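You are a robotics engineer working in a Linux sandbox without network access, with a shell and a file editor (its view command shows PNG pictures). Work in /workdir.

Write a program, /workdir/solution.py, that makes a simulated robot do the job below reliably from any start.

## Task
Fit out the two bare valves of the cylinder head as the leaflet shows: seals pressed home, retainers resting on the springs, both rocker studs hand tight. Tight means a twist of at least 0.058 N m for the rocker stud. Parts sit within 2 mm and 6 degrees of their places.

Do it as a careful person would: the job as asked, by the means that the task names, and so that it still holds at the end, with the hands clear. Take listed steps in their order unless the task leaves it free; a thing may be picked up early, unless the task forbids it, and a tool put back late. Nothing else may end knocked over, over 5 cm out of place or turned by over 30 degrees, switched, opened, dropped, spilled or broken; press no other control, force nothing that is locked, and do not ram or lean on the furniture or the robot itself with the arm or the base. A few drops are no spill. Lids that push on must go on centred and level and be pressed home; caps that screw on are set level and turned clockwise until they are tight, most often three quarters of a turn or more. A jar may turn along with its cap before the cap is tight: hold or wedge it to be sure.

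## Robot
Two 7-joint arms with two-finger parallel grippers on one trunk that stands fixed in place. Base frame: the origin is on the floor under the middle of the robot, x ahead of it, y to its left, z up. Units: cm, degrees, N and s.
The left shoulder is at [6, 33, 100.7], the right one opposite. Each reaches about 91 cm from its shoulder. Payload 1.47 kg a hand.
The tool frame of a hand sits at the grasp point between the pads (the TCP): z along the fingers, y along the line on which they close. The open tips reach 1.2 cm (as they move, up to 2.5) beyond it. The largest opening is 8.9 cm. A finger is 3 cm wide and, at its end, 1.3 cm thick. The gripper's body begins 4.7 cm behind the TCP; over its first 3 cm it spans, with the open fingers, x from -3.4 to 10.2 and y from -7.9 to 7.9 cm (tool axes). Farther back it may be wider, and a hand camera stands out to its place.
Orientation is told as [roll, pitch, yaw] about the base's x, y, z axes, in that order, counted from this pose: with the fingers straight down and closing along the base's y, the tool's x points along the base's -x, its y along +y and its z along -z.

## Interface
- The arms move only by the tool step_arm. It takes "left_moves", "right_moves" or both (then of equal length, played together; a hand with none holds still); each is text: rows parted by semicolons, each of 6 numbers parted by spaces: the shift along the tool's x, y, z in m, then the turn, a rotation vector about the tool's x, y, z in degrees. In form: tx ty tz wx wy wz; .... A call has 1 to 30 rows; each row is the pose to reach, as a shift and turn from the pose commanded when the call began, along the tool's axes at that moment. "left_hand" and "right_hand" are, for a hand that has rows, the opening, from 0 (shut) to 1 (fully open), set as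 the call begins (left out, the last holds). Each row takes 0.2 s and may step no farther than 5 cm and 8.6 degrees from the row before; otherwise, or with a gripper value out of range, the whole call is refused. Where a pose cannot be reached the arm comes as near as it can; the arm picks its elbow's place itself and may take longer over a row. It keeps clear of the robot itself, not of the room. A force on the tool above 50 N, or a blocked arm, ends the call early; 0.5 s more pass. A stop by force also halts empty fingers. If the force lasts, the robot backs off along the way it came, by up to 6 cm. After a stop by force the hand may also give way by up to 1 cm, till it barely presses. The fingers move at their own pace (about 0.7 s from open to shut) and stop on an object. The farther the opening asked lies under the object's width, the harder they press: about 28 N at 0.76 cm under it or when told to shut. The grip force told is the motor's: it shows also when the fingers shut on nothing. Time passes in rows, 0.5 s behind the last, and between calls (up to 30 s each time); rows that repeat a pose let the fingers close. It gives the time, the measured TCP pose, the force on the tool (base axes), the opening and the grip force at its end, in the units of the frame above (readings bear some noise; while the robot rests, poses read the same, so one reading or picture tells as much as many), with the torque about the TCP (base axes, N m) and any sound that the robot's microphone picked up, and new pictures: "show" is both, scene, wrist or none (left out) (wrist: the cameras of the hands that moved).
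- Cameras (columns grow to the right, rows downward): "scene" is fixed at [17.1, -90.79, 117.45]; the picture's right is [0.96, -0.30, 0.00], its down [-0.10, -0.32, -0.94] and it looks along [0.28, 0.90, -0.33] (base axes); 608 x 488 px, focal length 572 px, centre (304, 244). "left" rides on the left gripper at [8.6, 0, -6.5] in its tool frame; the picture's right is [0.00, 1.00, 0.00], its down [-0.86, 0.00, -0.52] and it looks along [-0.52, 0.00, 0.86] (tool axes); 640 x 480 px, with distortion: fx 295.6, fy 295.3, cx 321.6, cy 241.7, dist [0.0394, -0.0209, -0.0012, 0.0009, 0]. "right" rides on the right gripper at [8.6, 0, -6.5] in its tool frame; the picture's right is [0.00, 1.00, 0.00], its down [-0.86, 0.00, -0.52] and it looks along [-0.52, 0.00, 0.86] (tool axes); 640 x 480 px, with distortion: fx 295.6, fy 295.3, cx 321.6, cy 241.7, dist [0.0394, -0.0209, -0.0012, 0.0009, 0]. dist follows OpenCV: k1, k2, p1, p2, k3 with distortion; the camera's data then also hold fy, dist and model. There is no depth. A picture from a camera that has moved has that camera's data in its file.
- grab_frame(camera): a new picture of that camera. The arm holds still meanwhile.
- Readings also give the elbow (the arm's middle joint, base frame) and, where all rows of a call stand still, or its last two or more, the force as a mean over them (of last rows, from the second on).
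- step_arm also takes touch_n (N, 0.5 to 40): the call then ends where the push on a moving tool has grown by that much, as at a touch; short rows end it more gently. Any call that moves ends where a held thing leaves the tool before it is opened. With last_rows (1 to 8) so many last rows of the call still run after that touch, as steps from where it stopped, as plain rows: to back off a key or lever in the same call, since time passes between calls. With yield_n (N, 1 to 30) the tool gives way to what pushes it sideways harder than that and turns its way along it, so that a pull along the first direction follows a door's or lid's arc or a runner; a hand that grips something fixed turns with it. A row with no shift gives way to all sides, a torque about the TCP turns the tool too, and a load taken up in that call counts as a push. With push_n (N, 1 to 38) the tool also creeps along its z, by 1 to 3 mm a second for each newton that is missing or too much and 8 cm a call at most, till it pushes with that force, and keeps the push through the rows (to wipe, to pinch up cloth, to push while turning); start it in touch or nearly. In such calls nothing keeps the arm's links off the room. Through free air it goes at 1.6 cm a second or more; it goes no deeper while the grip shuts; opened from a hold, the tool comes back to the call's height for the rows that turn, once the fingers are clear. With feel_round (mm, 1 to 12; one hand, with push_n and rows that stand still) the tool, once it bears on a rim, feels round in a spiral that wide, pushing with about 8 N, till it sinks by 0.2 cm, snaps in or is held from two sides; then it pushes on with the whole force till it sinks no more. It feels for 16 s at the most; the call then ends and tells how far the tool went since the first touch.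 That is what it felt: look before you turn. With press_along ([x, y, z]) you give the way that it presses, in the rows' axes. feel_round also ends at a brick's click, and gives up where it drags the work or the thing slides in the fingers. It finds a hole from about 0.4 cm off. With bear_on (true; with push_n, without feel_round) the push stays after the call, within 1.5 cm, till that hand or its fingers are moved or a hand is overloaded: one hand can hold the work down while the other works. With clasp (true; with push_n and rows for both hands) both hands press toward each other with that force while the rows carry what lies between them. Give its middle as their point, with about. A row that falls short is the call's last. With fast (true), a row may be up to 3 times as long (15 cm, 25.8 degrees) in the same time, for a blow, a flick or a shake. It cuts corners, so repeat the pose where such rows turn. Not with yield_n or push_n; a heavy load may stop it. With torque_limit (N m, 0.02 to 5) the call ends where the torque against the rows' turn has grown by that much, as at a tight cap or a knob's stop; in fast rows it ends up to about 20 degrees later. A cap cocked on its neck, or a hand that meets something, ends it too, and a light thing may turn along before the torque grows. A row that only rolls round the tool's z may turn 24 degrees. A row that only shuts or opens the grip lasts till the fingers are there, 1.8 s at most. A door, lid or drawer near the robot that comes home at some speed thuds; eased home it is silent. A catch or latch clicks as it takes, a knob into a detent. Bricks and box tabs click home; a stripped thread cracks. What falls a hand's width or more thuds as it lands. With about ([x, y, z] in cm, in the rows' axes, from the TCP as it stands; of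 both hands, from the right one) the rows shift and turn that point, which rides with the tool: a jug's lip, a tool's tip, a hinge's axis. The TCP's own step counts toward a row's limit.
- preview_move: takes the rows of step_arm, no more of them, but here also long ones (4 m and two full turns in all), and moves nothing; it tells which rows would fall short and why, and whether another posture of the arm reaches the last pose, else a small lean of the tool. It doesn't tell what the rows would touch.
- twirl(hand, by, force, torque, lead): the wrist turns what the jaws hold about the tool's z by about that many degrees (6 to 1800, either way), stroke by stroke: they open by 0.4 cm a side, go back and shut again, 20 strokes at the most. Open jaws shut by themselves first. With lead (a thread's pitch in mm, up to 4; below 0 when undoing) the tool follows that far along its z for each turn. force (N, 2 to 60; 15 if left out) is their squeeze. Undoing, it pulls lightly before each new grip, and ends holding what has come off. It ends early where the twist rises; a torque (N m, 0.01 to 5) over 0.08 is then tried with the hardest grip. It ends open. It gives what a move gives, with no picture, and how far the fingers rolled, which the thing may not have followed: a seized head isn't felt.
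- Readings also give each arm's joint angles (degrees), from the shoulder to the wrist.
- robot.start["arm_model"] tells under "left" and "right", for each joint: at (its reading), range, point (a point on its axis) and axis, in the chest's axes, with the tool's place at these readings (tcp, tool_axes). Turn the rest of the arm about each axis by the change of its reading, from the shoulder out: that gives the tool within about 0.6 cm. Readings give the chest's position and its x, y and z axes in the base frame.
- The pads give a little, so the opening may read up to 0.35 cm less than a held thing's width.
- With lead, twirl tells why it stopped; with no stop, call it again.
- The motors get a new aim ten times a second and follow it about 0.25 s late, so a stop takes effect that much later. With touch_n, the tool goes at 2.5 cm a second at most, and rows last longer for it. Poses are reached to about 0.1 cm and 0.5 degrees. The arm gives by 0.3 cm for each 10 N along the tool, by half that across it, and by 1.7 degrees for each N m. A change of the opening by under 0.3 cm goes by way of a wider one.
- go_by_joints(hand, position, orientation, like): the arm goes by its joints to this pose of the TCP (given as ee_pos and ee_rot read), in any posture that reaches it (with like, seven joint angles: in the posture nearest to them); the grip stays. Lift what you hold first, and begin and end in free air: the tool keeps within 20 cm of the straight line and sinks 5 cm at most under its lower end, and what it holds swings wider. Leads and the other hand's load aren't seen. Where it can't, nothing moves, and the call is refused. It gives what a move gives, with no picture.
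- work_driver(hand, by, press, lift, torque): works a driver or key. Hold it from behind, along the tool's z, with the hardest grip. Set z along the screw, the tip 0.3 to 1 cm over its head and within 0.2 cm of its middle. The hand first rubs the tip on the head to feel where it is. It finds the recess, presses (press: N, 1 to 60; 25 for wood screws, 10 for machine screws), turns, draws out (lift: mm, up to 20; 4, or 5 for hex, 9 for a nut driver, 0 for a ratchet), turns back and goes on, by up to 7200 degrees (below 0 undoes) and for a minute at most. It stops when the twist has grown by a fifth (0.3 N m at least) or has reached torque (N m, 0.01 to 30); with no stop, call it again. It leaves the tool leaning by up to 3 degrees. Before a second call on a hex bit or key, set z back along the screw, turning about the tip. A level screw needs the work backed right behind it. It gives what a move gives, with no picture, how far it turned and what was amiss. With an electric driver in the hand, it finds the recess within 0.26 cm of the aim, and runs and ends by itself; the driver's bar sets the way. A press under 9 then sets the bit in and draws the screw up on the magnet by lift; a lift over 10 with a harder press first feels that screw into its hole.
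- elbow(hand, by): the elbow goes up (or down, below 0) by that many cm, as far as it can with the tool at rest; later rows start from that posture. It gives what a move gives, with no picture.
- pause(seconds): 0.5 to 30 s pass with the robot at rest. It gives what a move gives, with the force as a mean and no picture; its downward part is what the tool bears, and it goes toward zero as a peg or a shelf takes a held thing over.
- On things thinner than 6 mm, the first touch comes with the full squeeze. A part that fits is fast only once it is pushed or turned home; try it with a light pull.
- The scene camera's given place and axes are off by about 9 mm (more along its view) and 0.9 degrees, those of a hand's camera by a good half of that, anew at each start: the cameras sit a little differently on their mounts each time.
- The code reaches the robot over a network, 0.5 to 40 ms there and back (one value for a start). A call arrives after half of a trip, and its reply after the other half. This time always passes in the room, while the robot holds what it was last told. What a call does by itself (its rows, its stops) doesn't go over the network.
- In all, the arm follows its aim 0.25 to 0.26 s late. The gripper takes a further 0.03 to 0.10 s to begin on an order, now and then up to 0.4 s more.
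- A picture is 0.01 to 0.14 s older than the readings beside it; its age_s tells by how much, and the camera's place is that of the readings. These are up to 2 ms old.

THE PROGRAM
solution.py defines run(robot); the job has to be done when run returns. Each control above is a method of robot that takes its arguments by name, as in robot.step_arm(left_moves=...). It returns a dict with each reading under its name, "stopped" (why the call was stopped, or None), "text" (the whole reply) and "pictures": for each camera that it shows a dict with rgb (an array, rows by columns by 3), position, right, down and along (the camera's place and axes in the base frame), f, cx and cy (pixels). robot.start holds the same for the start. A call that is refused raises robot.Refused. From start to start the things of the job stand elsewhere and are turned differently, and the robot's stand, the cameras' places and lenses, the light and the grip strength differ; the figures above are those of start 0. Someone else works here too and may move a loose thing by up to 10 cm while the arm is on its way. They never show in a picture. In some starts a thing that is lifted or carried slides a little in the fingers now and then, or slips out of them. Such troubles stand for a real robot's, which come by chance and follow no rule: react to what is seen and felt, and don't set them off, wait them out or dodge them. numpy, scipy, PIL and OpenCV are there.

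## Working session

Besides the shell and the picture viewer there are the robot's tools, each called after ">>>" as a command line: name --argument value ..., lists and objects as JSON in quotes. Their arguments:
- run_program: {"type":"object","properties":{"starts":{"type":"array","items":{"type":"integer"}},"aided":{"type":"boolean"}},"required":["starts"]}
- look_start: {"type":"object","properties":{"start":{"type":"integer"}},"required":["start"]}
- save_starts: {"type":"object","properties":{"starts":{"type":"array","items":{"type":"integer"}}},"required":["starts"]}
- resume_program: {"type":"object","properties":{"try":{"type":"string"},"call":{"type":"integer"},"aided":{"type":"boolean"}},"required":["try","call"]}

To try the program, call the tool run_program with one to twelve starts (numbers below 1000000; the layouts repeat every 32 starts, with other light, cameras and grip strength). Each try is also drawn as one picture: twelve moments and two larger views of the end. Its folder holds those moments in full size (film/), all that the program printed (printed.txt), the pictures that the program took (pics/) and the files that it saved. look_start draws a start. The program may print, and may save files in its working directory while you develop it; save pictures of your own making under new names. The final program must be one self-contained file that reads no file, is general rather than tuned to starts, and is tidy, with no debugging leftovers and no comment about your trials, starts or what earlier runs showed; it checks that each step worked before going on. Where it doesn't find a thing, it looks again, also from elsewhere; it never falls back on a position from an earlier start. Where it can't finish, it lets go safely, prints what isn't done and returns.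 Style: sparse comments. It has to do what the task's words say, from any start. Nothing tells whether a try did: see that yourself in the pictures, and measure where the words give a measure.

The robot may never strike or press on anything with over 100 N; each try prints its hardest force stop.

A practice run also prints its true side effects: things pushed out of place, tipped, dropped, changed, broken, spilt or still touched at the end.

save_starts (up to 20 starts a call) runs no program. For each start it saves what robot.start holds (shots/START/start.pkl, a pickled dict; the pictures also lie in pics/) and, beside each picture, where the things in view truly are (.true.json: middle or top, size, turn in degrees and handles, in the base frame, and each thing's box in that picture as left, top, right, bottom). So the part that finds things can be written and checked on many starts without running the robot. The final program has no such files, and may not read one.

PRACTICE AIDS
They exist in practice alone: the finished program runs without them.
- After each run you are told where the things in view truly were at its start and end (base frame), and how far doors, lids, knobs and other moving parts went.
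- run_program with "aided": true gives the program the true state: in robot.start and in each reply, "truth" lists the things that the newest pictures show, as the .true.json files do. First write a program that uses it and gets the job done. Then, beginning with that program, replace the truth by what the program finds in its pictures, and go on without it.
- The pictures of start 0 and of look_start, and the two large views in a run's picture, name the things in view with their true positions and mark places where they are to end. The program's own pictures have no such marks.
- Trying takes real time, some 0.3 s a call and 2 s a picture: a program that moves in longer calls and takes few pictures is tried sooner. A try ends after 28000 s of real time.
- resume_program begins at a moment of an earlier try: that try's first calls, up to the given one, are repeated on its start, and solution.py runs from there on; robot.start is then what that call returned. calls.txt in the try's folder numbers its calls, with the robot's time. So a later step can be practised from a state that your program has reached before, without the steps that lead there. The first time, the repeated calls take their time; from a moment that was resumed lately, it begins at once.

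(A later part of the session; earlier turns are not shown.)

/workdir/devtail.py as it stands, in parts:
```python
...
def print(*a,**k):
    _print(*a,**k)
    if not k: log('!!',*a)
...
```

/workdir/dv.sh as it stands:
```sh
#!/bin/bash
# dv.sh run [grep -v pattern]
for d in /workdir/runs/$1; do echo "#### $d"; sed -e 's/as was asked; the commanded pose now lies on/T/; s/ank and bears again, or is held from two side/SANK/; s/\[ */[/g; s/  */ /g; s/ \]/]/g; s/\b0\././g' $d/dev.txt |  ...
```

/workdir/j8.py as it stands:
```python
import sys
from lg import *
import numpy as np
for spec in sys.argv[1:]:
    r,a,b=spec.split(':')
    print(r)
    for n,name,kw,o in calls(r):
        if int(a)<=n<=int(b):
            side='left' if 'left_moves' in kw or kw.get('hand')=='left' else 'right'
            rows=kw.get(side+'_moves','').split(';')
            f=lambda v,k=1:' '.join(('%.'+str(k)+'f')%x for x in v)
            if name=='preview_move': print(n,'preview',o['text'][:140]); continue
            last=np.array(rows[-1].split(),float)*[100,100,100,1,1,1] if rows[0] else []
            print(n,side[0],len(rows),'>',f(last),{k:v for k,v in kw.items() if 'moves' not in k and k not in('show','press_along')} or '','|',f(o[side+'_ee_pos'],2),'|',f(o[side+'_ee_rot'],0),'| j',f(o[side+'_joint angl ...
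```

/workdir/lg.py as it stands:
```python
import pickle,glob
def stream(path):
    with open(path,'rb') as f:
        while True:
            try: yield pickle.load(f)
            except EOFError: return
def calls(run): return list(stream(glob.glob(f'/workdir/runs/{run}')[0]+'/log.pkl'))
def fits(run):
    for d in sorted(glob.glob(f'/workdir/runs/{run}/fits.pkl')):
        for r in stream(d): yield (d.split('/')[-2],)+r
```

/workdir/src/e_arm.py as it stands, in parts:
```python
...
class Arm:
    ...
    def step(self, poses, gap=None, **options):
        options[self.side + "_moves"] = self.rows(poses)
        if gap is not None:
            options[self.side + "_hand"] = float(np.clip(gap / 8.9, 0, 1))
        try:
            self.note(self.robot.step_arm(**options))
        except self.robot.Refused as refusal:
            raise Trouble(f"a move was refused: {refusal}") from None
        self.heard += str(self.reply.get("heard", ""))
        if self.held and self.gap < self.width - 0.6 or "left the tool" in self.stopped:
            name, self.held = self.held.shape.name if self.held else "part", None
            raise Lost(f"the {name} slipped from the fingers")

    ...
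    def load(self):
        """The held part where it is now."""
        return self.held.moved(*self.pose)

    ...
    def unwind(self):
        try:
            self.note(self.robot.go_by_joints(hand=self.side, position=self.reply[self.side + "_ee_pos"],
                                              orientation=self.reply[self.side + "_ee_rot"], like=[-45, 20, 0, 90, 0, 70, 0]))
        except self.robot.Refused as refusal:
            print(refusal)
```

```bash
cd /workdir && python3 j8.py 022_start116:1:22 | cut -c1-220; python3 - <<'E'
import pickle,numpy as np,glob
s=pickle.load(open(glob.glob('shots/0/start.pkl')[0],'rb'))
for side in ('left','right'):
    m=s['arm_model'][side]
    print(side)
    for k in m: print(' ',k,np.round(m[k],2).tolist())
E
```

```text
022_start116
1 l 14 > -2.4 51.1 10.0 0.1 -0.1 -106.6  | 38.10 66.78 104.89 | -0 0 106 | j 27 -8 -69 106 -7 77 -114 | F 0.1 0.3 -0.3 g 8.89  
2 r 13 > -7.6 1.6 19.5 -9.4 9.4 89.7 {'right_hand': 1.0} | 44.97 -9.93 91.38 | 0 12 -90 | j 42 -3 -16 131 14 47 -72 | F -0.4 0.8 -0.2 g 8.88  
3 r 6 > -20.6 0.5 -4.4 0.1 0.0 -0.1 {'right_hand': 1.0} | 45.48 -31.08 91.53 | 0 12 -90 | j 28 -12 -30 138 8 53 -96 | F -0.2 -0.3 -0.2 g 8.88  
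4 r 7 > 11.1 11.9 -1.7 -15.8 22.0 36.6 {'right_hand': 1.0} | 57.34 -20.59 95.45 | -0 35 -130 | j 34 -1 -25 130 45 32 -77 | F -0.7 -0.3 0.1 g 8.88  
5 r 16 > 5.3 -5.7 4.4 -57.5 0.2 82.2 {'right_hand': 1.0} | 57.36 -11.62 94.81 | -0 35 130 | j 53 16 -21 107 -35 59 102 | F 0.5 -0.6 0.1 g 8.88  
6 r 7 > -8.4 13.1 -1.3 -16.1 -22.0 36.7 {'right_hand': 1.0} | 42.31 -13.93 91.20 | 0 12 90 | j 52 -3 -19 129 -13 61 129 | F 0.0 -0.1 0.7 g 8.88  
7 r 6 > 20.6 0.1 4.5 0.0 -0.0 0.5 {'right_hand': 1.0} | 42.37 -35.22 90.93 | 0 12 90 | j 38 -18 -33 142 -26 57 111 | F 0.3 0.3 0.6 g 8.88  
8 r 8 > 34.0 4.5 -6.9 -5.2 -11.1 51.1  | 38.09 -67.11 104.92 | 0 -0 38 | j 27 -7 -70 106 -6 77 100 | F 0.2 0.0 -0.3 g 8.88  
9 l 18 > 73.6 14.0 14.0 -1.9 11.6 16.3 {'left_hand': 1.0} | 45.61 -7.38 90.59 | 0 12 90 | j 54 17 -12 108 16 48 -57 | F 0.1 -0.2 0.5 g 8.89  
10 l 6 > -20.0 0.2 -4.8 0.2 0.4 0.2 {'left_hand': 1.0} | 45.49 13.08 91.34 | -0 12 90 | j 42 -5 -19 133 13 47 -76 | F -0.7 0.8 -0.6 g 8.89  
11 l 7 > 11.0 -11.7 -1.5 15.8 22.0 -36.8 {'left_hand': 1.0} | 57.23 2.42 94.98 | 0 35 130 | j 44 9 -14 121 40 21 -54 | F -0.2 -0.2 0.7 g 8.89  
12 l 16 > 5.8 5.9 4.0 57.5 0.2 -82.2 {'left_hand': 1.0} | 57.09 -6.67 95.21 | 0 35 -130 | j 77 50 -48 68 -0 75 91 | F -0.3 -0.1 -0.9 g 8.89  
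13 l 8 > -8.4 -12.9 -1.2 16.3 -21.9 -36.7 {'left_hand': 1.0} | 42.61 -4.16 91.17 | -0 12 -90 | j 94 30 -54 99 16 72 126 | F 0.3 0.3 -0.4 g 8.89  
14 l 6 > 20.6 -0.0 4.4 -0.1 0.0 0.2 {'left_hand': 1.0} | 42.54 16.98 91.19 | -0 12 -90 | j 100 -15 -68 131 -26 65 137 | F -0.6 0.0 0.1 g 8.89  
15 l 5 > -7.7 -1.0 7.8 -3.4 -11.6 31.9 {'left_hand': 0.0} | 41.16 10.96 82.11 | -0 0 -122 | j 136 -17 -104 138 -26 41 109 | F -0.4 -0.6 0.0 g 0.0  
16 l 2 > 0.1 0.2 5.9 0.0 0.0 0.0 {'touch_n': 2} | 41.68 11.10 76.23 | -0 0 -122 | j 152 -26 -123 137 -41 35 119 | F -0.1 -0.6 -0.7 g 0.0  
17 l 15 > -0.0 0.0 1.5 0.0 0.0 0.0 {'touch_n': 2} | 41.62 11.04 75.41 | -0 0 -122 | j 153 -28 -125 137 -43 34 120 | F -0.3 0.3 -0.6 g 0.0 row 10 (left hand): the force on the tool changed by as much as  
18 l 9 > 0.1 -0.1 0.8 0.0 0.1 -0.0 {'touch_n': 2} | 41.61 11.04 75.41 | -0 0 -122 | j 153 -28 -125 137 -43 34 120 | F -1.6 -0.4 0.7 g 0.0 row 2 (left hand): the force on the tool changed by as much as w 
19 l 2 > 0.0 -0.0 -7.0 0.0 0.0 -0.0  | 41.53 10.91 82.49 | 0 0 -122 | j 136 -18 -104 137 -26 42 109 | F -0.2 -0.4 -0.9 g 0.0  
20 l 14 > 45.8 -32.8 -22.1 0.2 -0.1 -78.8  | 38.08 66.99 104.80 | -0 0 -43 | j 51 -35 -76 104 -34 86 117 | F 0.0 0.1 0.4 g 0.0  
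21 preview every row is in reach
22 l 14 > -41.9 -29.4 21.2 -4.2 3.7 86.6 {'left_hand': 0.5123595505617977} | 48.57 16.97 83.08 | 0 5 -130 | j 130 -28 -105 130 -44 49 104 | F -0.1 1.3 0.4 g 4.53  Traceback (most recent call last):
  File "<stdin>", line 4, in <module>
KeyError: 'arm_model'
```

```bash
cd /workdir && cat lg.py; python3 - <<'E'
import pickle,numpy as np,glob
from lg import *
with open('runs/022_start116/states.pkl','rb') as f: st=pickle.load(f)
for side in ('left','right'):
    m=st[7][side]
    print(side)
    for k in m: print(' ',k,np.round(m[k],3).tolist())
for n,name,kw,o in calls('022_start116'):
    if 'left_elbow' in o and n<30: print(n,o['left_joint angles'],o['left_elbow'])
    if n==21: print(o['text'])
E
```

```text
import pickle,glob
def stream(path):
    with open(path,'rb') as f:
        while True:
            try: yield pickle.load(f)
            except EOFError: return
def calls(run): return list(stream(glob.glob(f'/workdir/runs/{run}')[0]+'/log.pkl'))
def fits(run):
    for d in sorted(glob.glob(f'/workdir/runs/{run}/fits.pkl')):
        for r in stream(d): yield (d.split('/')[-2],)+r
left
  at [56.26, -25.43, -18.86, 110.03, -8.0, 94.2, -141.45]
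  range [[-175.0, 175.0], [-116.0, 118.0], [-175.0, 175.0], [-3.0, 181.0], [-175.0, 175.0], [-95.0, 178.0], [-175.0, 175.0]]
  point [[6.0, 33.0, 0.0], [6.0, 33.0, 0.0], [-0.99, 43.46, 26.46], [2.91, 40.68, 28.59], [29.87, 20.58, 38.73], [29.87, 20.58, 38.73], [35.81, 15.85, 29.03]]
  axis [[0.0, 0.0, -1.0], [0.832, 0.555, 0.0], [0.238, -0.357, -0.903], [0.625, 0.768, -0.139], [-0.78, 0.621, -0.072], [0.623, 0.782, 0.0], [0.0, -0.0, 1.0]]Traceback (most recent call last):
  File "<stdin>", line 7, in <module>
    return _wrapfunc(a, 'round', decimals=decimals, out=out)
    return _wrapit(obj, method, *args, **kwds)
    result = getattr(arr, method)(*args, **kwds)
numpy._core._exceptions._UFuncOutputCastingError: Cannot cast ufunc 'multiply' output from dtype('float64') to dtype('bool') with casting rule 'same_kind'
```

```bash
cd /workdir && python3 - <<'E'
import pickle,numpy as np,glob
from lg import *
with open('runs/022_start116/states.pkl','rb') as f: st=pickle.load(f)
for side in ('left','right'):
    m=st[7][side]
    print(side)
    for k in m: print(' ',k,m[k])
for n,name,kw,o in calls('022_start116'):
    if 'left_elbow' in o and 8<n<30: print(n,o['left_joint angles'],o['left_elbow'])
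    if n==21: print(o['text'])
E
```

```text
left
  at [56.26, -25.43, -18.86, 110.03, -8.0, 94.2, -141.45]
  range [[-175.0, 175.0], [-116.0, 118.0], [-175.0, 175.0], [-3.0, 181.0], [-175.0, 175.0], [-95.0, 178.0], [-175.0, 175.0]]
  point [[6.0, 33.0, 0.0], [6.0, 33.0, 0.0], [-0.99, 43.46, 26.46], [2.91, 40.68, 28.59], [29.87, 20.58, 38.73], [29.87, 20.58, 38.73], [35.81, 15.85, 29.03]]
  axis [[0.0, 0.0, -1.0], [0.8316, 0.5554, 0.0], [0.2385, -0.3571, -0.9031], [0.6249, 0.7683, -0.1388], [-0.7801, 0.6214, -0.0725], [0.623, 0.7822, 0.0], [0.0005, -0.0004, 1.0]]
  slides [False, False, False, False, False, False, False]
  tcp [35.8, 15.86, 14.05]
  tool_axes [[-1.0, -0.0002, 0.0005], [-0.0002, 1.0, 0.0004], [-0.0005, 0.0004, -1.0]]
right
  at [54.05, -19.19, -15.88, 112.11, -5.15, 86.41, -140.65]
  range [[-175.0, 175.0], [-116.0, 118.0], [-175.0, 175.0], [-3.0, 181.0], [-175.0, 175.0], [-95.0, 178.0], [-175.0, 175.0]]
  point [[6.0, -33.0, 0.0], [6.0, -33.0, 0.0], [0.35, -40.8, 27.67], [4.31, -37.78, 29.33], [31.56, -16.34, 34.89], [31.56, -16.34, 34.89], [37.44, -11.52, 25.19]]
  axis [[0.0, 0.0, 1.0], [-0.8096, 0.587, 0.0], [-0.193, -0.2661, 0.9444], [-0.627, 0.7738, 0.0899], [0.7719, 0.6327, -0.0626], [-0.6339, 0.7734, 0.0003], [-0.0002, 0.0002, -1.0]]
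  slides [False, False, False, False, False, False, False]
  tcp [37.43, -11.52, 10.21]
  tool_axes [[-1.0, 0.0001, 0.0002], [0.0001, 1.0, 0.0002], [-0.0002, 0.0002, -1.0]]
9 [53.9, 16.8, -12.1, 108.5, 16.2, 48.3, -57.3] [14.82, 22.94, 127.5]
10 [41.7, -4.8, -19.2, 133.0, 12.9, 47.3, -75.9] [9.22, 32.49, 130.24]
11 [43.5, 9.0, -13.9, 121.4, 39.8, 21.2, -53.8] [13.74, 26.98, 128.56]
12 [77.2, 49.5, -48.2, 67.8, -0.4, 74.7, 91.4] [15.19, 9.77, 116.86]
13 [93.5, 29.7, -54.1, 99.2, 15.6, 71.5, 125.5] [9.4, 15.66, 124.6]
14 [100.2, -14.8, -67.8, 130.7, -26.2, 64.6, 137.3] [11.98, 37.53, 129.69]
15 [135.8, -17.2, -104.2, 138.0, -26.2, 41.0, 109.2] [16.86, 36.3, 128.27]
16 [151.7, -26.5, -123.1, 137.1, -41.0, 35.1, 119.0] [21.83, 36.48, 125.67]
17 [153.3, -27.6, -124.8, 136.8, -42.7, 34.4, 120.4] [22.38, 36.42, 125.38]
18 [153.2, -27.6, -124.7, 136.8, -42.7, 34.4, 120.4] [22.38, 36.42, 125.38]
19 [135.5, -17.5, -103.7, 137.3, -26.5, 41.5, 109.4] [16.42, 36.37, 128.15]
20 [51.0, -35.2, -76.4, 104.0, -34.1, 86.3, 116.9] [-0.18, 48.83, 125.36]
every row is in reach
22 [129.9, -28.4, -105.4, 129.8, -44.1, 49.3, 103.9] [19.6, 41.46, 125.73]
23 [137.0, -34.0, -114.2, 129.3, -49.9, 45.9, 107.0] [22.52, 42.0, 123.95]
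24 [137.9, -34.5, -115.9, 129.9, -51.5, 44.8, 108.4] [22.87, 41.86, 123.41]
25 [138.7, -35.0, -116.6, 129.4, -51.9, 44.8, 108.8] [23.07, 41.73, 123.45]
26 [138.7, -35.0, -116.6, 129.4, -51.9, 44.8, 108.8] [23.07, 41.73, 123.45]
27 [128.9, -29.3, -104.0, 129.0, -42.3, 50.6, 102.2] [19.59, 41.76, 125.49]
28 [175.6, -68.1, -92.0, 61.1, -75.7, 98.5, 88.4] [33.48, 29.79, 111.71]
29 [175.6, -66.2, -94.1, 60.7, -73.1, 97.6, 88.2] [33.35, 29.73, 112.14]
```

```bash
cd /workdir && python3 - <<'E'
import glob,numpy as np
from lg import *
rows=[]
for d in sorted(glob.glob('runs/0[12]*')):
    try: C=calls(d.split('/')[1])
    except Exception as e: continue
    prev={}
    for n,name,kw,o in C:
        if 'left_joint angles' not in o: continue
        for s in('left','right'):
            j=np.array(o[s+'_joint angles'])
            if s in prev and np.abs(j-prev[s][0]).max()>1:
                rows.append((d,n,s,name,prev[s][0],j,o))
                if name in('elbow','go_by_joints'): print(d,n,name,kw,prev[s][0],j,prev[s][1],o[s+'_ee_pos'],round(o['t']-t,1),o['text'][:200].replace('\n',' '))
            prev[s]=j,o[s+'_ee_pos']
        t=o['t']
a=np.array([(r[4][2],r[5][2]) for r in rows if r[3]=='step_arm'])
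for lo in range(-180,180,20):
    m=(a[:,0]>=lo)&(a[:,0]<lo+20)
    if m.any(): print(lo,m.sum(),np.round(np.percentile(a[m,1]-a[m,0],[0,1,50,99,100])))
E
```

```text
Traceback (most recent call last):
  File "<stdin>", line 8, in <module>
ValueError: too many values to unpack (expected 4)
```

```bash
cd /workdir && python3 - <<'E'
import glob,numpy as np
from lg import *
rows=[]
for d in sorted(glob.glob('runs/0[12]*')):
    try: C=[c for c in calls(d.split('/')[1]) if len(c)==4]
    except Exception as e: continue
    prev={};t=0
    for n,name,kw,o in C:
        if 'left_joint angles' not in o: continue
        for s in('left','right'):
            j=np.array(o[s+'_joint angles'])
            if s in prev and np.abs(j-prev[s][0]).max()>1:
                rows.append((d,n,s,name,prev[s][0],j,o))
                if name in('elbow','go_by_joints'): print(d,n,name,kw,prev[s][0],j,prev[s][1],o[s+'_ee_pos'],round(o['t']-t,1),o['text'][:200].replace('\n',' '))
            prev[s]=j,o[s+'_ee_pos']
        t=o['t']
a=np.array([(r[4][2],r[5][2]) for r in rows if r[3]=='step_arm'])
for lo in range(-180,180,20):
    m=(a[:,0]>=lo)&(a[:,0]<lo+20)
    if m.any(): print(lo,m.sum(),np.round(np.percentile(a[m,1]-a[m,0],[0,1,50,99,100])))
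E
```

```text
runs/021_start2 73 elbow {'hand': 'left', 'by': 20} [ 77.8  15.7 -51.7 115.6 -16.6  33.1  56.8] [ 51.   11.1 -22.9 114.8 -29.6  35.9  65.5] [59.86, 8.79, 95.6] [59.86, 8.84, 95.66] 1.3 t: 164.7 left_ee_pos: [59.86, 8.84, 95.66] left_ee_rot: [-0.4, 30.9, -165.2] left_force: [-0.2, -0.1, 0.1] left_torque: [-0.03, 0.01, -0.01] left_finger_gap: 8.87 left_finger_force: 0.1 left_joint ang
runs/021_start2 115 elbow {'hand': 'left', 'by': 20} [ 91.7  24.3 -67.9 116.    2.   31.5  43.8] [ 74.2  15.1 -48.1 115.4 -18.4  33.1  57.9] [60.04, 9.14, 95.5] [60.06, 9.11, 95.51] 1.3 t: 243.0 left_ee_pos: [60.06, 9.11, 95.51] left_ee_rot: [-0.1, 30.9, -165.0] left_force: [-0.5, -0.1, 0.3] left_torque: [-0.03, -0.01, 0.01] left_finger_gap: 8.86 left_finger_force: 0.0 left_joint ang
runs/021_start2 127 elbow {'hand': 'left', 'by': 20} [ 83.6  18.4 -58.4 115.6 -10.8  32.4  52.9] [ 73.9  14.8 -47.7 115.2 -19.1  33.6  58.5] [60.04, 9.1, 95.62] [60.04, 9.1, 95.63] 1.0 t: 279.2 left_ee_pos: [60.04, 9.1, 95.63] left_ee_rot: [-0.3, 30.9, -164.9] left_force: [-0.4, -0.4, 0.0] left_torque: [0.02, 0.02, -0.01] left_finger_gap: 8.84 left_finger_force: 0.0 left_joint angle
runs/021_start2 147 elbow {'hand': 'left', 'by': 20} [ 87.1  20.3 -62.5 115.9  -6.6  31.7  50.1] [ 81.4  17.4 -56.  115.6 -13.1  32.4  54.6] [60.06, 9.18, 95.7] [60.16, 9.04, 95.7] 1.1 t: 319.9 left_ee_pos: [60.16, 9.04, 95.7] left_ee_rot: [0.0, 31.1, -164.7] left_force: [0.6, -0.4, 0.0] left_torque: [-0.02, -0.04, 0.0] left_finger_gap: 8.87 left_finger_force: 0.0 left_joint angles:
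runs/021_start2 159 elbow {'hand': 'left', 'by': 20} [ 89.   21.3 -64.5 116.4  -4.   31.4  48. ] [ 82.8  17.7 -57.4 116.  -11.9  32.   53.7] [59.87, 9.08, 95.62] [59.81, 9.08, 95.6] 1.0 t: 340.6 left_ee_pos: [59.81, 9.08, 95.6] left_ee_rot: [0.1, 30.9, -164.8] left_force: [0.7, 0.4, 0.4] left_torque: [0.03, 0.0, 0.02] left_finger_gap: 8.89 left_finger_force: 0.0 left_joint angles: [8
runs/021_start22 35 elbow {'hand': 'right', 'by': 20} [ -1.2  35.1  65.4 102.6 -68.7  54.5  77.8] [ 51.3  18.1  -0.3 106.3 -32.8  34.1  60. ] [49.18, 13.86, 94.74] [49.13, 13.86, 94.79] 1.9 t: 101.2 left_ee_pos: [29.7, 49.8, 111.0] left_ee_rot: [-0.1, 0.3, -93.8] left_force: [-0.2, -0.6, 1.1] left_torque: [0.0, 0.04, 0.0] left_finger_gap: 8.86 left_finger_force: 0.0 left_joint angles: [6
runs/021_start4 38 elbow {'hand': 'left', 'by': 20} [ 155.9  -32.7 -117.1  102.   -66.1   55.7   81.5] [ 167.   -24.9 -133.4  102.9  -55.6   48.    77.2] [64.7, 9.31, 95.34] [64.71, 9.29, 95.34] 1.1 t: 108.3 left_ee_pos: [64.71, 9.29, 95.34] left_ee_rot: [0.2, 31.3, -164.9] left_force: [-0.1, 0.3, 0.0] left_torque: [-0.01, -0.02, 0.0] left_finger_gap: 8.87 left_finger_force: 0.0 left_joint angles
runs/021_start4 66 elbow {'hand': 'left', 'by': 20} [ 159.4  -28.8 -122.6  103.3  -62.1   52.5   80.5] [ 164.2  -25.8 -129.3  103.7  -57.9   49.5   78.7] [64.24, 9.23, 95.18] [64.13, 9.12, 95.13] 1.0 t: 161.3 left_ee_pos: [64.13, 9.12, 95.13] left_ee_rot: [0.0, 31.1, -165.3] left_force: [-0.1, 0.2, 0.0] left_torque: [-0.01, 0.03, -0.05] left_finger_gap: 8.88 left_finger_force: 0.0 left_joint angle
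runs/021_start4 96 elbow {'hand': 'left', 'by': 20} [ 90.2  50.1 -78.7 105.   44.5  41.7  15.1] [ 52.5  19.4 -28.5 107.  -20.2  34.1  57.1] [64.3, 9.32, 95.16] [64.28, 9.2, 95.11] 1.9 t: 221.6 left_ee_pos: [64.28, 9.2, 95.11] left_ee_rot: [0.1, 31.0, -164.7] left_force: [-0.3, 0.2, 0.0] left_torque: [0.0, 0.03, 0.02] left_finger_gap: 8.89 left_finger_force: 0.0 left_joint angles: [
-180 2 [-1. -1. 18. 36. 37.]
-160 19 [ -5.  -5.  22. 102. 102.]
-140 28 [-31. -30.   1.  85.  86.]
-120 85 [-55. -53.   1.  70.  74.]
-100 133 [-56. -37.   2.  45.  47.]
-80 176 [-86. -56.   1.  72.  93.]
-60 391 [-62. -37.   1.  60.  72.]
-40 643 [-83. -45.   0.  61.  76.]
-20 795 [-56. -43.   0.  46.  84.]
0 674 [-135.  -58.   -0.   47.   99.]
20 507 [-74. -61.  -0.  30.  68.]
40 205 [-93. -59.  -1.  59.  89.]
60 45 [-41. -38.  -2.  43.  44.]
80 27 [-102. -101.  -33.   20.   20.]
100 35 [-100.  -90.   -1.   35.   36.]
120 23 [-34. -33.  -1.  24.  28.]
140 18 [-20. -19.  -3.   7.   7.]
```

```bash
cd /workdir && python3 j8.py 022_start105:60:70 022_start109:136:144 022_start113:130:146 | cut -c1-250; ./dv.sh 022_start113 | sed -n '/^1[23][0-9] /,/^17[0-9] /p' | head -50
```

```text
022_start105
60 r 1 > 0.0 0.0 0.0 0.0 0.0 0.0 {'right_hand': 0.37303370786516854} | 55.65 -0.88 87.09 | -0 -2 -150 | j 20 31 16 91 -9 61 8 | F 0.1 -0.4 0.1 g 3.3  
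61 r 3 > -0.3 -0.0 -8.1 0.0 -0.0 0.0  | 55.73 -0.95 95.21 | -0 -2 -150 | j 20 27 16 84 -7 72 7 | F -0.7 -0.3 -0.7 g 3.3  
62 preview every row is in reach
63 r 8 > -7.8 -20.0 11.3 -0.8 2.0 -30.0 {'right_hand': 0.37303370786516854} | 38.45 12.11 84.12 | -0 -0 -120 | j 32 27 25 105 -14 51 4 | F 0.0 0.8 -1.0 g 3.3  
64 r 2 > 0.2 -0.1 4.6 -3.0 -2.4 0.3 {'touch_n': 3} | 38.44 12.49 79.65 | 3 -3 -120 | j 36 33 22 103 -20 50 8 | F 0.2 0.6 1.3 g 3.3  
65 r 5 > -0.1 -0.1 1.3 0.3 -0.2 -0.0 {'touch_n': 3} | 38.30 12.35 78.40 | 3 -3 -120 | j 36 34 21 104 -20 48 8 | F 0.1 0.1 -0.4 g 3.3  
66 r 1 > 0.0 0.0 0.0 0.0 0.0 0.0 {'right_hand': 0.0} | 38.32 12.34 78.42 | 3 -3 -120 | j 36 34 21 104 -20 48 8 | F 0.4 -0.2 -0.2 g 2.11  
67 r 4 > -0.1 0.3 -6.0 -0.3 0.1 -0.0  | 38.31 12.38 84.49 | 3 -3 -120 | j 35 28 23 102 -17 56 6 | F 0.0 -0.1 0.2 g 0.0  
68 r 2 > -0.3 0.3 -7.0 -0.0 -0.0 -0.0 {'touch_n': 8} | 38.43 12.26 84.73 | 3 -3 -120 | j 35 28 23 102 -17 56 6 | F -0.3 0.0 -0.7 g 0.0 row 1 (right hand): the held thing left the tool; the commanded  
69 r 2 > -0.3 0.4 -7.0 -0.0 -0.0 0.0 {'touch_n': 8} | 38.28 12.30 91.84 | 3 -3 -120 | j 35 22 25 97 -14 65 4 | F -0.4 0.4 -0.2 g 0.0  
70 r 18 > -69.3 39.9 -7.6 4.6 -0.9 102.6  | 38.13 -67.04 104.86 | 0 0 137 | j -17 -2 -29 106 -1 76 -3 | F 0.1 -1.1 0.8 g 0.0  
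022_start109
136 r 1 > 1.3 -0.0 -0.8 -0.0 -0.0 0.0  | 67.93 -6.56 92.30 | -1 58 -140 | j -21 37 41 118 -27 -20 -8 | F 0.0 1.9 0.7 g 0.97  
137 r 2 > 0.1 0.7 -0.4 -0.6 -0.6 0.3  | 68.24 -7.38 92.74 | -1 58 -141 | j -22 36 41 118 -27 -19 -8 | F 0.3 0.2 -0.3 g 0.97  
138 r 3 > -0.8 -0.0 0.4 -0.0 0.6 -0.3 {'touch_n': 3} | 68.20 -7.38 91.75 | 0 58 -140 | j -20 37 39 119 -26 -21 -9 | F 0.6 0.3 -0.5 g 0.97  
139 r 1 > -1.1 -0.0 0.7 0.0 -0.0 0.0 {'touch_n': 3} | 68.18 -7.44 91.04 | 1 58 -140 | j -19 37 38 119 -26 -22 -9 | F 0.4 0.1 0.6 g 0.97 row 1 (right hand): the force on the tool changed by as much as  
140 r 1 > -0.6 -0.0 0.3 0.0 0.1 0.1 {'touch_n': 3} | 68.18 -7.44 91.04 | 1 58 -140 | j -19 37 38 119 -26 -22 -9 | F 0.0 -0.1 0.4 g 0.97 row 1 (right hand): the force on the tool changed by as much as  
141 r 2 > 0.0 0.0 0.0 0.0 0.0 0.0 {'push_n': 6, 'feel_round': 3} | 68.13 -7.40 90.96 | 0 60 -138 | j -22 40 40 118 -30 -22 -9 | F 0.4 1.8 5.3 g 0.91  
142 r 1 > 1.2 -0.0 -0.7 -0.0 -0.0 0.0  | 68.13 -7.44 90.97 | -1 58 -139 | j -23 39 41 118 -30 -19 -8 | F 5.7 2.3 -12.0 g 0.91  
143 r 2 > 4.3 -0.0 -2.8 -0.0 -0.0 -0.0 {'touch_n': 8} | 67.89 -7.54 92.98 | -0 58 -139 | j -26 37 44 118 -31 -18 -7 | F -3.9 -2.2 6.3 g 0.02 row 1 (right hand): the force on the tool changed by as much as  
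144 r 1 > 2.7 -0.0 -1.7 -0.0 -0.0 0.0 {'touch_n': 8} | 68.18 -7.44 93.36 | -1 58 -139 | j -27 37 45 118 -31 -16 -6 | F -0.1 -1.1 0.7 g 0.02 row 1 (right hand): the held thing left the tool; the commanded  
022_start113
130 r 4 > -3.8 0.0 -4.7 -0.1 0.1 0.1  | 31.53 11.42 81.72 | 0 -39 -91 | j 55 51 19 70 -25 100 -12 | F 0.0 0.7 -0.5 g 0.93  
131 r 21 > -22.6 27.1 1.2 -9.1 90.4 54.3  | 58.16 -7.18 95.24 | 1 58 -139 | j 139 -23 -116 141 -10 -25 -19 | F -1.0 -0.6 -1.0 g 0.93  
132 r 2 > -2.2 0.1 1.4 0.1 -0.1 0.3  | 58.47 -7.11 92.70 | -0 58 -140 | j 145 -27 -122 141 -8 -28 -23 | F 0.0 -0.2 -0.8 g 0.93  
133 r 2 > -0.5 0.0 0.3 -0.2 -0.3 -0.1 {'touch_n': 3} | 58.27 -7.32 92.01 | -0 58 -140 | j 146 -28 -122 141 -7 -29 -23 | F 0.3 0.0 -0.4 g 0.93  
134 r 1 > -1.2 0.0 0.8 -0.0 -0.0 0.0 {'touch_n': 3} | 58.30 -7.24 91.42 | -0 58 -140 | j 147 -29 -124 141 -7 -31 -25 | F 0.4 0.0 0.3 g 0.93 row 1 (right hand): the force on the tool changed by as much as  
135 r 1 > -0.6 0.0 0.4 -0.1 -0.1 0.0 {'touch_n': 3} | 58.30 -7.24 91.42 | -0 58 -140 | j 147 -29 -124 141 -7 -31 -25 | F 0.5 0.0 0.4 g 0.93 row 1 (right hand): the force on the tool changed by as much as  
136 r 2 > 0.0 0.0 0.0 0.0 0.0 0.0 {'push_n': 6, 'feel_round': 3} | 58.26 -7.43 91.22 | 0 58 -138 | j 144 -32 -121 140 -8 -30 -28 | F 6.6 4.8 -1.6 g 0.93  
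137 r 1 > 1.2 0.0 -0.7 0.0 -0.0 -0.0  | 58.03 -7.69 92.65 | 0 58 -138 | j 140 -29 -118 141 -9 -28 -26 | F -0.1 -0.4 -1.0 g 0.93  
138 r 2 > 0.3 -0.1 0.3 -2.0 -0.5 1.2  | 58.30 -7.21 92.68 | -0 58 -141 | j 145 -27 -120 141 -4 -29 -26 | F -0.2 -0.5 -0.2 g 0.93  
139 r 2 > 0.3 0.0 -0.8 0.4 0.4 -0.1  | 57.94 -7.41 93.38 | -0 58 -140 | j 141 -26 -117 142 -6 -28 -24 | F -0.4 0.2 -0.7 g 0.93  
140 r 3 > -0.5 0.1 0.3 -0.1 0.5 0.2 {'touch_n': 3} | 57.99 -7.50 92.79 | -0 59 -140 | j 142 -28 -119 142 -6 -30 -25 | F -0.3 0.4 0.2 g 0.93  
141 r 1 > -1.3 0.0 0.8 -0.0 -0.0 0.0 {'touch_n': 3} | 58.07 -7.63 91.62 | -0 59 -140 | j 144 -30 -121 142 -5 -32 -27 | F -0.8 -0.5 -0.2 g 0.93 row 1 (right hand): the force on the tool changed by as much as  
142 r 1 > -0.2 -0.0 0.1 0.1 -0.1 0.0 {'touch_n': 3} | 58.07 -7.63 91.62 | -0 59 -140 | j 144 -30 -121 142 -5 -32 -27 | F -0.1 0.0 0.2 g 0.93 row 1 (right hand): the force on the tool changed by as much as  
143 r 2 > 0.0 0.0 0.0 0.0 0.0 0.0 {'push_n': 6, 'feel_round': 3} | 57.74 -7.94 91.10 | -0 59 -140 | j 144 -30 -121 143 -5 -33 -28 | F -0.1 -0.1 -0.2 g 0.0 row 2 (right hand): the held thing left the tool; the commanded  
144 r 2 > 4.3 -0.0 -2.6 -0.0 -0.0 0.0 {'touch_n': 8} | 57.82 -8.12 96.15 | -0 59 -140 | j 132 -23 -109 142 -7 -25 -22 | F 1.3 -1.1 0.2 g 0.0  
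145 r 14 > -20.0 32.6 -49.8 -33.1 -52.4 58.5  | 37.89 -67.02 105.00 | 0 -0 155 | j 43 -21 -78 105 -21 80 -5 | F -0.6 -1.0 -0.2 g 0.0  
146 r 16 > -22.5 -46.8 12.6 11.9 7.9 -114.4 {'right_hand': 1.0} | 36.82 -15.02 92.17 | 0 12 -90 | j 78 -36 -51 148 -22 52 -45 | F 0.4 0.4 -0.3 g 8.9  
120 337 put down [.02 .05 -.01] T [-.1 .1 -.04] l94
122 339 plan == stud [-24. 18. -10.4] right b58 e3.6/.2 c5.9(2.2,1.5,1.9) t38 gap1.3 way2 
125 358 pick stud h0 s0.80 d [-.07 .18 -.] at [-24.1 15.33 -10.] l97.0 ERR [.05 .13 .04] l96
128 363 pick off [-.04 -.01 -.02] False
129 364 grip .93/.86 27.8 [.1, -.3, .8]
132 373 held stud h5 s0.89 d [-.02 .02 -.03] at [4.62 3.3 3.6] l0.3 ERR [.02 -.02 .02] l1
133 374 low [-.04 . .86] [.3, .0, -.4] T [.01 . .83] l1
135 376 low [.01 -. .12] T [.5, .0, .4] T [.01 .01 .03] l0
136 393 low [-.02 .04 .05] [6.6, 4.8, -1.6] T [.03 .01 .03] l0
138 395 held stud h6 s0.87 d [.11 .09 .12] at [4.8 3.42 3.79] l0.5 ERR [-.12 -.1 .51] l1
138 395 SLID .95 [.31 .26 -.76] 0
139 396 held stud h7 s0.87 d [.11 .09 .12] at [4.35 3.09 4.44] l0.4 ERR [-.16 -.12 .46] l1
139 396 SLID .96 [.3 .26 -.73] 1
140 398 low [.01 -.01 .87] [-.3, .4, .2] T [-.1 -.12 1.23] l1
142 400 low [.05 -.01 -.29] T [-.1, .0, .2] T [.01 -.02 .03] l0
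143 406 !! the stud slipped from the fingers
158 446 survey [6, 4, 12, 12, 5, 2, 7, 6, 14, 13, 5, 3] [55.5 -9.11 84.22] seal0.98 seal0.98 ring0.96 ring0.94 iner0.54 iner0.47 stud0.69
158 446 !! there is no way to take the stud
173 511 survey [2, 4, 10, 14, 3, 6, 3, 3, 14, 15, 5, 6] [55.5 -9.1 84.22] seal0.99 seal0.97 ring0.92 ring0.91 iner0.51 iner0.51
```

```bash
cd /workdir && python3 - <<'E'
import glob,re,numpy as np
from lg import *
for d in sorted(glob.glob('runs/022*')):
    C=calls(d.split('/')[1])
    L=open(d+'/dev.txt').read().splitlines()
    for n,name,kw,o in C:
        if 'feel_round' in kw:
            side='left' if 'left_moves' in kw else 'right'
            held=[l for l in L if ' held ' in l and int(l.split()[0])<n][-1].split()[3]
            low=[re.sub(r'\s+',' ',l) for l in L if ' low ' in l and int(l.split()[0]) in(n-1,n)]
            extra={k:v for k,v in o.items() if not k.startswith(('left','right','chest')) and k not in('t','text','truth')}
            if held=='stud': print(d[9:],n,held,round(o[side+'_ee_rot'][1]),str(extra)[:330],[l[l.rfind('T ['):] for l in low])
E
```

```text
start100 138 stud 7 {'stopped': 'stopped in row 2 (left hand): it sank and bears again, or is held from two sides; the commanded pose is now the measured one', 'the left tool went since the first touch': [-0.02, 0.0, -0.01], 'stopped in row 2 (left hand)': 'it sank and bears again, or is held from two sides; the commanded pose is now the measured o ['T [-0. 0.03 0.03] l0', 'T [0.02 0.03 0.03] l0']
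start100 184 stud 12 {'stopped': 'stopped in row 2 (left hand): it sank and bears again, or is held from two sides; the commanded pose is now the measured one', 'the left tool went since the first touch': [0.01, 0.0, 0.0], 'stopped in row 2 (left hand)': 'it sank and bears again, or is held from two sides; the commanded pose is now the measured one' ['T [ 0.01 -0. 0.03] l0', 'T [ 0. -0.01 0.03] l0']
start102 97 stud 7 {'stopped': 'stopped in row 2 (right hand): it sank and bears again, or is held from two sides; the commanded pose is now the measured one', 'the right tool went since the first touch': [-0.04, -0.03, -0.04], 'stopped in row 2 (right hand)': 'it sank and bears again, or is held from two sides; the commanded pose is now the measu ['T [-0.01 0.06 0.03] l0', 'T [0.03 0.09 0.03] l0']
start102 113 stud -6 {'stopped': 'stopped in row 2 (right hand): it sank and bears again, or is held from two sides; the commanded pose is now the measured one', 'the right tool went since the first touch': [0.02, 0.01, -0.02], 'stopped in row 2 (right hand)': 'it sank and bears again, or is held from two sides; the commanded pose is now the measure ['T [-0.01 -0.02 0.03] l0', 'T [-0.03 -0.03 0.03] l0']
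start107 93 stud 0 {'stopped': 'stopped in row 2 (right hand): it sank and bears again, or is held from two sides; the commanded pose is now the measured one', 'the right tool went since the first touch': [-0.03, -0.02, -0.02], 'stopped in row 2 (right hand)': 'it sank and bears again, or is held from two sides; the commanded pose is now the measu ['T [0. 0.04 0.03] l0', 'T [0.04 0.08 0.03] l0']
start107 110 stud -32 {'stopped': None, 'the right tool went since the first touch': [-0.1, 0.01, -0.53]} ['T [ 0.01 -0.21 0.33] l5', 'T [ 0.02 -0.22 0.33] l6']
start107 111 stud -32 {'stopped': None, 'the right tool went since the first touch': [-0.36, -0.23, -0.42]} ['T [ 0.02 -0.22 0.33] l6', 'T [-0.18 -0.31 0.33] l6']
start107 112 stud -32 {'stopped': None, 'the right tool went since the first touch': [0.24, -0.5, -0.12]} ['T [-0.18 -0.31 0.33] l6', 'T [ 0. -0.6 0.33] l1']
start107 118 stud -31 {'stopped': 'stopped in row 2 (right hand): it sank and bears again, or is held from two sides; the commanded pose is now the measured one', 'the right tool went since the first touch': [0.14, -0.28, -0.62], 'stopped in row 2 (right hand)': 'it sank and bears again, or is held from two sides; the commanded pose is now the measur ['T [-0.1 -0. 0.83] l1', 'T [0.03 0.07 0.03] l0']
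start109 101 stud 13 {'stopped': 'stopped in row 2 (right hand): it sank and bears again, or is held from two sides; the commanded pose is now the measured one', 'the right tool went since the first touch': [-0.03, -0.01, -0.01], 'stopped in row 2 (right hand)': 'it sank and bears again, or is held from two sides; the commanded pose is now the measu ['T [-0. 0.04 0.03] l0', 'T [0.05 0.05 0.03] l0']
start109 135 stud 59 {'stopped': None, 'the right tool went since the first touch': [-0.06, -0.06, -0.14]} ['T [-0.01 -0.01 0.03] l0', 'T [0.04 0.02 0.03] l0']
start109 141 stud 60 {'stopped': None, 'the right tool went since the first touch': [0.05, -0.04, -0.09]} ['T [ 0. -0.05 0.03] l0', 'T [0.04 0.01 0.03] l0']
start112 97 stud 26 {'stopped': 'stopped in row 2 (right hand): it sank and bears again, or is held from two sides; the commanded pose is now the measured one', 'the right tool went since the first touch': [-0.02, -0.01, -0.01], 'stopped in row 2 (right hand)': 'it sank and bears again, or is held from two sides; the commanded pose is now the measu ['T [-0.01 0.04 0.03] l0', 'T [0.03 0.07 0.03] l0']
start112 113 stud 18 {'stopped': 'stopped in row 2 (right hand): it sank and bears again, or is held from two sides; the commanded pose is now the measured one', 'the right tool went since the first touch': [-0.04, -0.02, -0.01], 'stopped in row 2 (right hand)': 'it sank and bears again, or is held from two sides; the commanded pose is now the measu ['T [-0.01 -0.03 0.03] l0', 'T [ 0.04 -0.01 0.03] l0']
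start113 108 stud 0 {'stopped': 'stopped in row 2 (left hand): it sank and bears again, or is held from two sides; the commanded pose is now the measured one', 'the left tool went since the first touch': [-0.04, 0.03, 0.0], 'stopped in row 2 (left hand)': 'it sank and bears again, or is held from two sides; the commanded pose is now the measured on ['T [-0. 0.03 0.03] l0', 'T [0.04 0.02 0.03] l0']
start113 136 stud 58 {'stopped': None, 'the right tool went since the first touch': [0.04, -0.08, -0.05]} ['T [0.01 0.01 0.03] l0', 'T [0.03 0.01 0.03] l0']
start113 143 stud 59 {'stopped': 'stopped in row 2 (right hand): the held thing left the tool; the commanded pose is now the measured one', 'the right tool went since the first touch': [-0.37, -0.48, -0.45], 'stopped in row 2 (right hand)': 'the held thing left the tool; the commanded pose is now the measured one'} ['T [ 0.01 -0.02 0.03] l0']
start119 90 stud 1 {'stopped': 'stopped in row 2 (left hand): it sank and bears again, or is held from two sides; the commanded pose is now the measured one', 'the left tool went since the first touch': [0.0, 0.0, -0.01], 'stopped in row 2 (left hand)': 'it sank and bears again, or is held from two sides; the commanded pose is now the measured one ['T [0.03 0.05 0.03] l0', 'T [0.03 0.05 0.03] l0']
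start119 108 stud -32 {'stopped': 'stopped in row 2 (right hand): it sank and bears again, or is held from two sides; the commanded pose is now the measured one', 'the right tool went since the first touch': [-0.01, 0.0, -0.02], 'stopped in row 2 (right hand)': 'it sank and bears again, or is held from two sides; the commanded pose is now the measure ['T [-0. -0.02 0.03] l0', 'T [0.03 0.01 0.03] l0']
```

```bash
cd /workdir && for d in runs/01[5-9]* runs/02*; do awk -v d=${d#runs/} '/ held stud/{h=1;k=0;H=$0} / held (seal|seat|spring|shim|retainer|guide)/{h=0} / low /&&h{k++; if(k==2) print d,$0}' $d/dev.txt; done 2>/dev/null | sed -e 's/as was asked; the commanded pose now lies on/T/; s/\[ */[/g; s/  */ /g; s/ \]/]/g; s/\b0\././g' | cut -c1-120; python3 j8.py 022_start107:105:119 | cut -c1-230; ./dv.sh 022_start107 | grep -E '^1[01][0-9] '
```

```text
015_start10 83 188 low [.05 -.02 .01] T [.3, -.8, .8] T [.01 .05 .02] l0
015_start10 97 214 low [.14 -.06 .32] T [-1.2, .2, .0] T [.12 -.01 .42] l0
015_start2 79 197 low [-.03 .05 -.01] T [-.7, .1, .0] T [. .05 .02] l0
015_start2 92 242 low [.13 -.04 .57] T [-.6, 1.0, -.3] T [.13 -.11 .32] l7
015_start2 98 259 low [.07 -.11 .58] T [.1, .6, .1] T [. -.01 .02] l0
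015_start2 104 272 low [.09 -.1 .63] T [.0, .4, .0] T [. -.03 .02] l0
017_start1 36 95 low [-.05 .03 -.02] T [-.1, -.9, .4] T [. .04 .02] l0
017_start10 37 106 low [.09 -.03 .04] T [-1.1, .0, -.9] T [.01 .05 .02] l0
017_start7 56 107 low [.04 -.02 .03] T [-.4, .9, -.2] T [-. .05 .02] l0
018_start1 41 104 low [-. -.04 .02] T [-.4, -.5, 1.1] T [.01 .04 .03] l0
018_start14 46 125 low [.08 .04 .08] T [1.3, -.4, .0] T [. .06 .03] l0
018_start7 42 110 low [-.01 -.06 .02] T [-.5, .2, .5] T [-.01 .03 .03] l0
019_start1 43 105 low [-.02 .01 -.05] T [-.5, .6, .5] T [-.01 .06 .03] l0
019_start14 67 190 low [.06 -.05 .01] T [1.4, 1.3, -.8] T [.02 .05 .03] l0
019_start18 45 122 low [-.02 -.05 .05] T [.1, -.3, -.1] T [-.01 .06 .03] l0
020_start3 90 210 low [-.04 .01 -.06] T [.7, -.1, .6] T [-.01 .06 .03] l0
022_start100 137 380 low [.01 .08 .03] T [.0, .0, -.4] T [-. .03 .03] l0
022_start100 183 493 low [-.01 . .02] T [-.6, -.3, .3] T [.01 -. .03] l0
022_start102 96 202 low [.01 -.01 .] T [-.5, -.8, .7] T [-.01 .06 .03] l0
022_start102 112 231 low [-. .08 -.] T [1.0, -.2, -.3] T [-.01 -.02 .03] l0
022_start107 92 200 low [.04 -.01 .05] T [.5, .8, -.4] T [. .04 .03] l0
022_start107 109 236 low [-.02 -.05 .22] T [-.2, .6, .2] T [.01 -.21 .33] l5
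022_start107 117 281 low [.04 -.1 -.31] T [.3, -1.0, -.6] T [-.1 -. .83] l1
022_start109 100 205 low [-.02 .08 .03] T [-.4, -.1, 1.5] T [-. .04 .03] l0
022_start109 134 315 low [-.1 .01 -.01] T [.1, -1.0, 1.9] T [-.01 -.01 .03] l0
022_start109 140 337 low [.05 .01 .08] T [.0, -.1, .4] T [. -.05 .03] l0
022_start112 96 226 low [.02 -.02 -.08] T [.1, -.1, .1] T [-.01 .04 .03] l0
022_start112 112 255 low [. -.06 .11] T [.7, -.6, .3] T [-.01 -.03 .03] l0
022_start113 107 282 low [.07 -.02 .08] T [-1.1, .2, .2] T [-. .03 .03] l0
022_start113 135 376 low [.01 -. .12] T [.5, .0, .4] T [.01 .01 .03] l0
022_start113 142 400 low [.05 -.01 -.29] T [-.1, .0, .2] T [.01 -.02 .03] l0
022_start119 89 206 low [.03 -. -.01] T [-.2, .1, .2] T [.03 .05 .03] l0
022_start119 107 252 low [-.08 -.02 .08] T [.1, .7, -.4] T [-. -.02 .03] l0
022_start107
105 r 2 > 0.2 1.3 2.1 3.0 0.2 -6.6  | 59.23 -3.42 96.74 | 0 -32 -70 | j 32 37 14 68 -37 90 -61 | F -0.1 0.3 0.0 g 0.96  
106 r 2 > 1.3 0.0 2.4 0.1 -0.3 -0.1  | 59.31 -3.44 94.02 | 0 -32 -70 | j 32 38 14 71 -38 87 -60 | F 0.6 0.6 0.1 g 0.96  
107 r 2 > 0.2 -0.0 0.4 0.1 -0.0 -0.1 {'touch_n': 3} | 59.24 -3.46 93.66 | 0 -32 -70 | j 31 38 14 72 -38 86 -59 | F 0.2 -0.1 -1.5 g 0.96  
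108 r 1 > 0.8 0.0 1.2 -0.0 -0.0 0.0 {'touch_n': 3} | 59.39 -3.81 92.96 | 0 -32 -70 | j 31 38 14 72 -38 86 -59 | F 0.0 -0.2 0.0 g 0.96 row 1 (right hand): the force on the tool changed by as much as  
109 r 1 > 0.6 0.0 0.7 -0.0 -0.0 0.0 {'touch_n': 3} | 59.36 -3.76 92.94 | 0 -32 -70 | j 31 39 14 72 -38 86 -59 | F -0.2 0.6 0.2 g 0.96 row 1 (right hand): the force on the tool changed by as much as  
110 r 2 > 0.0 0.0 0.0 0.0 0.0 0.0 {'push_n': 6, 'feel_round': 3} | 59.15 -3.46 92.49 | 0 -32 -69 | j 31 38 14 74 -38 84 -59 | F 0.6 -1.1 4.7 g 0.9  
111 r 2 > 0.0 0.0 0.0 0.0 0.0 0.0 {'push_n': 6, 'feel_round': 3} | 58.80 -3.80 92.07 | 0 -32 -66 | j 30 36 14 79 -39 81 -60 | F 1.0 -0.1 4.8 g 0.9  
112 r 2 > 0.0 0.0 0.0 0.0 0.0 0.0 {'push_n': 6, 'feel_round': 3} | 58.98 -4.09 91.87 | 0 -32 -65 | j 30 35 14 80 -39 80 -61 | F 0.2 -1.3 4.2 g 0.9  
113 r 1 > -1.2 0.0 -1.9 -0.0 -0.0 -0.0  | 58.88 -4.22 93.94 | -0 -32 -65 | j 30 34 14 78 -38 82 -63 | F 0.9 0.0 -0.7 g 0.9  
114 r 2 > 0.2 0.6 -0.6 2.6 -0.2 4.4  | 59.46 -3.53 94.35 | -1 -32 -70 | j 32 39 13 70 -37 88 -60 | F -0.6 -0.3 0.2 g 0.9  
115 r 3 > 0.6 -0.2 0.5 -0.7 0.1 0.1 {'touch_n': 3} | 59.16 -3.49 93.56 | 0 -32 -70 | j 32 38 13 72 -38 86 -59 | F 1.1 -0.2 -0.3 g 0.9  
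116 r 1 > 0.7 -0.0 1.2 -0.0 -0.0 0.0 {'touch_n': 3} | 59.13 -3.61 92.42 | 0 -32 -70 | j 31 38 13 74 -38 84 -58 | F 0.4 -1.3 -1.0 g 0.9 row 1 (right hand): the force on the tool changed by as much as  
117 r 1 > 0.2 0.0 0.2 -0.1 0.0 -0.1 {'touch_n': 3} | 59.13 -3.62 92.40 | 0 -32 -70 | j 31 38 13 74 -38 84 -58 | F 0.3 -1.0 -0.6 g 0.9 row 1 (right hand): the force on the tool changed by as much as  
118 r 2 > 0.0 0.0 0.0 0.0 0.0 0.0 {'push_n': 6, 'feel_round': 3} | 59.31 -3.82 91.71 | 2 -31 -72 | j 30 38 13 75 -37 82 -57 | F 2.2 0.7 0.5 g 0.9 row 2 (right hand): it sank and bears again, or is held from two 
119 r 2 > 0.0 0.0 0.0 0.0 0.0 0.0 {'push_n': 6, 'feel_round': 3} | 59.28 -3.84 91.71 | 2 -31 -71 | j 30 37 13 77 -37 81 -57 | F 1.1 -0.6 1.5 g 0.97 row 2 (right hand): it sank and bears again, or is held from two 
101 223 pick off [.11 -.02 .3] False
102 224 grip .96/.86 20.0 [.6, -.1, -.6]
106 232 held stud h3 s0.58 d [-.06 .08 -.07] at [4.63 3.29 3.43] l0.2 ERR [-.08 .09 -.05] l3
107 234 low [-. -.04 .83] [.2, -.1, -1.5] T [.01 -.21 .83] l3
109 236 low [-.02 -.05 .22] T [-.2, .6, .2] T [.01 -.21 .33] l5
110 253 low [-.02 .04 -.27] [.6, -1.1, 4.7] T [.02 -.22 .33] l6
111 270 low [-.27 -.18 -.71] [1.0, -.1, 4.8] T [-.18 -.31 .33] l6
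112 275 low [-.1 -.56 -.84] [.2, -1.3, 4.2] T [. -.6 .33] l1
114 277 held stud h3 s0.48 d [.05 -.01 .01] at [4.78 3.07 3.76] l0.6 ERR [.11 -.02 -1.12] l1
115 279 low [-.02 .06 .82] [1.1, -.2, -.3] T [-.1 .1 1.93] l1
117 281 low [.04 -.1 -.31] T [.3, -1.0, -.6] T [-.1 -. .83] l1
118 284 low [.2 -.2 -1.02] SANK [2.2, .7, .5] T [.03 .07 .03] l0
119 288 low [.24 -.18 -1.06] SANK [1.1, -.6, 1.5] T [.05 .08 .03] l0
```

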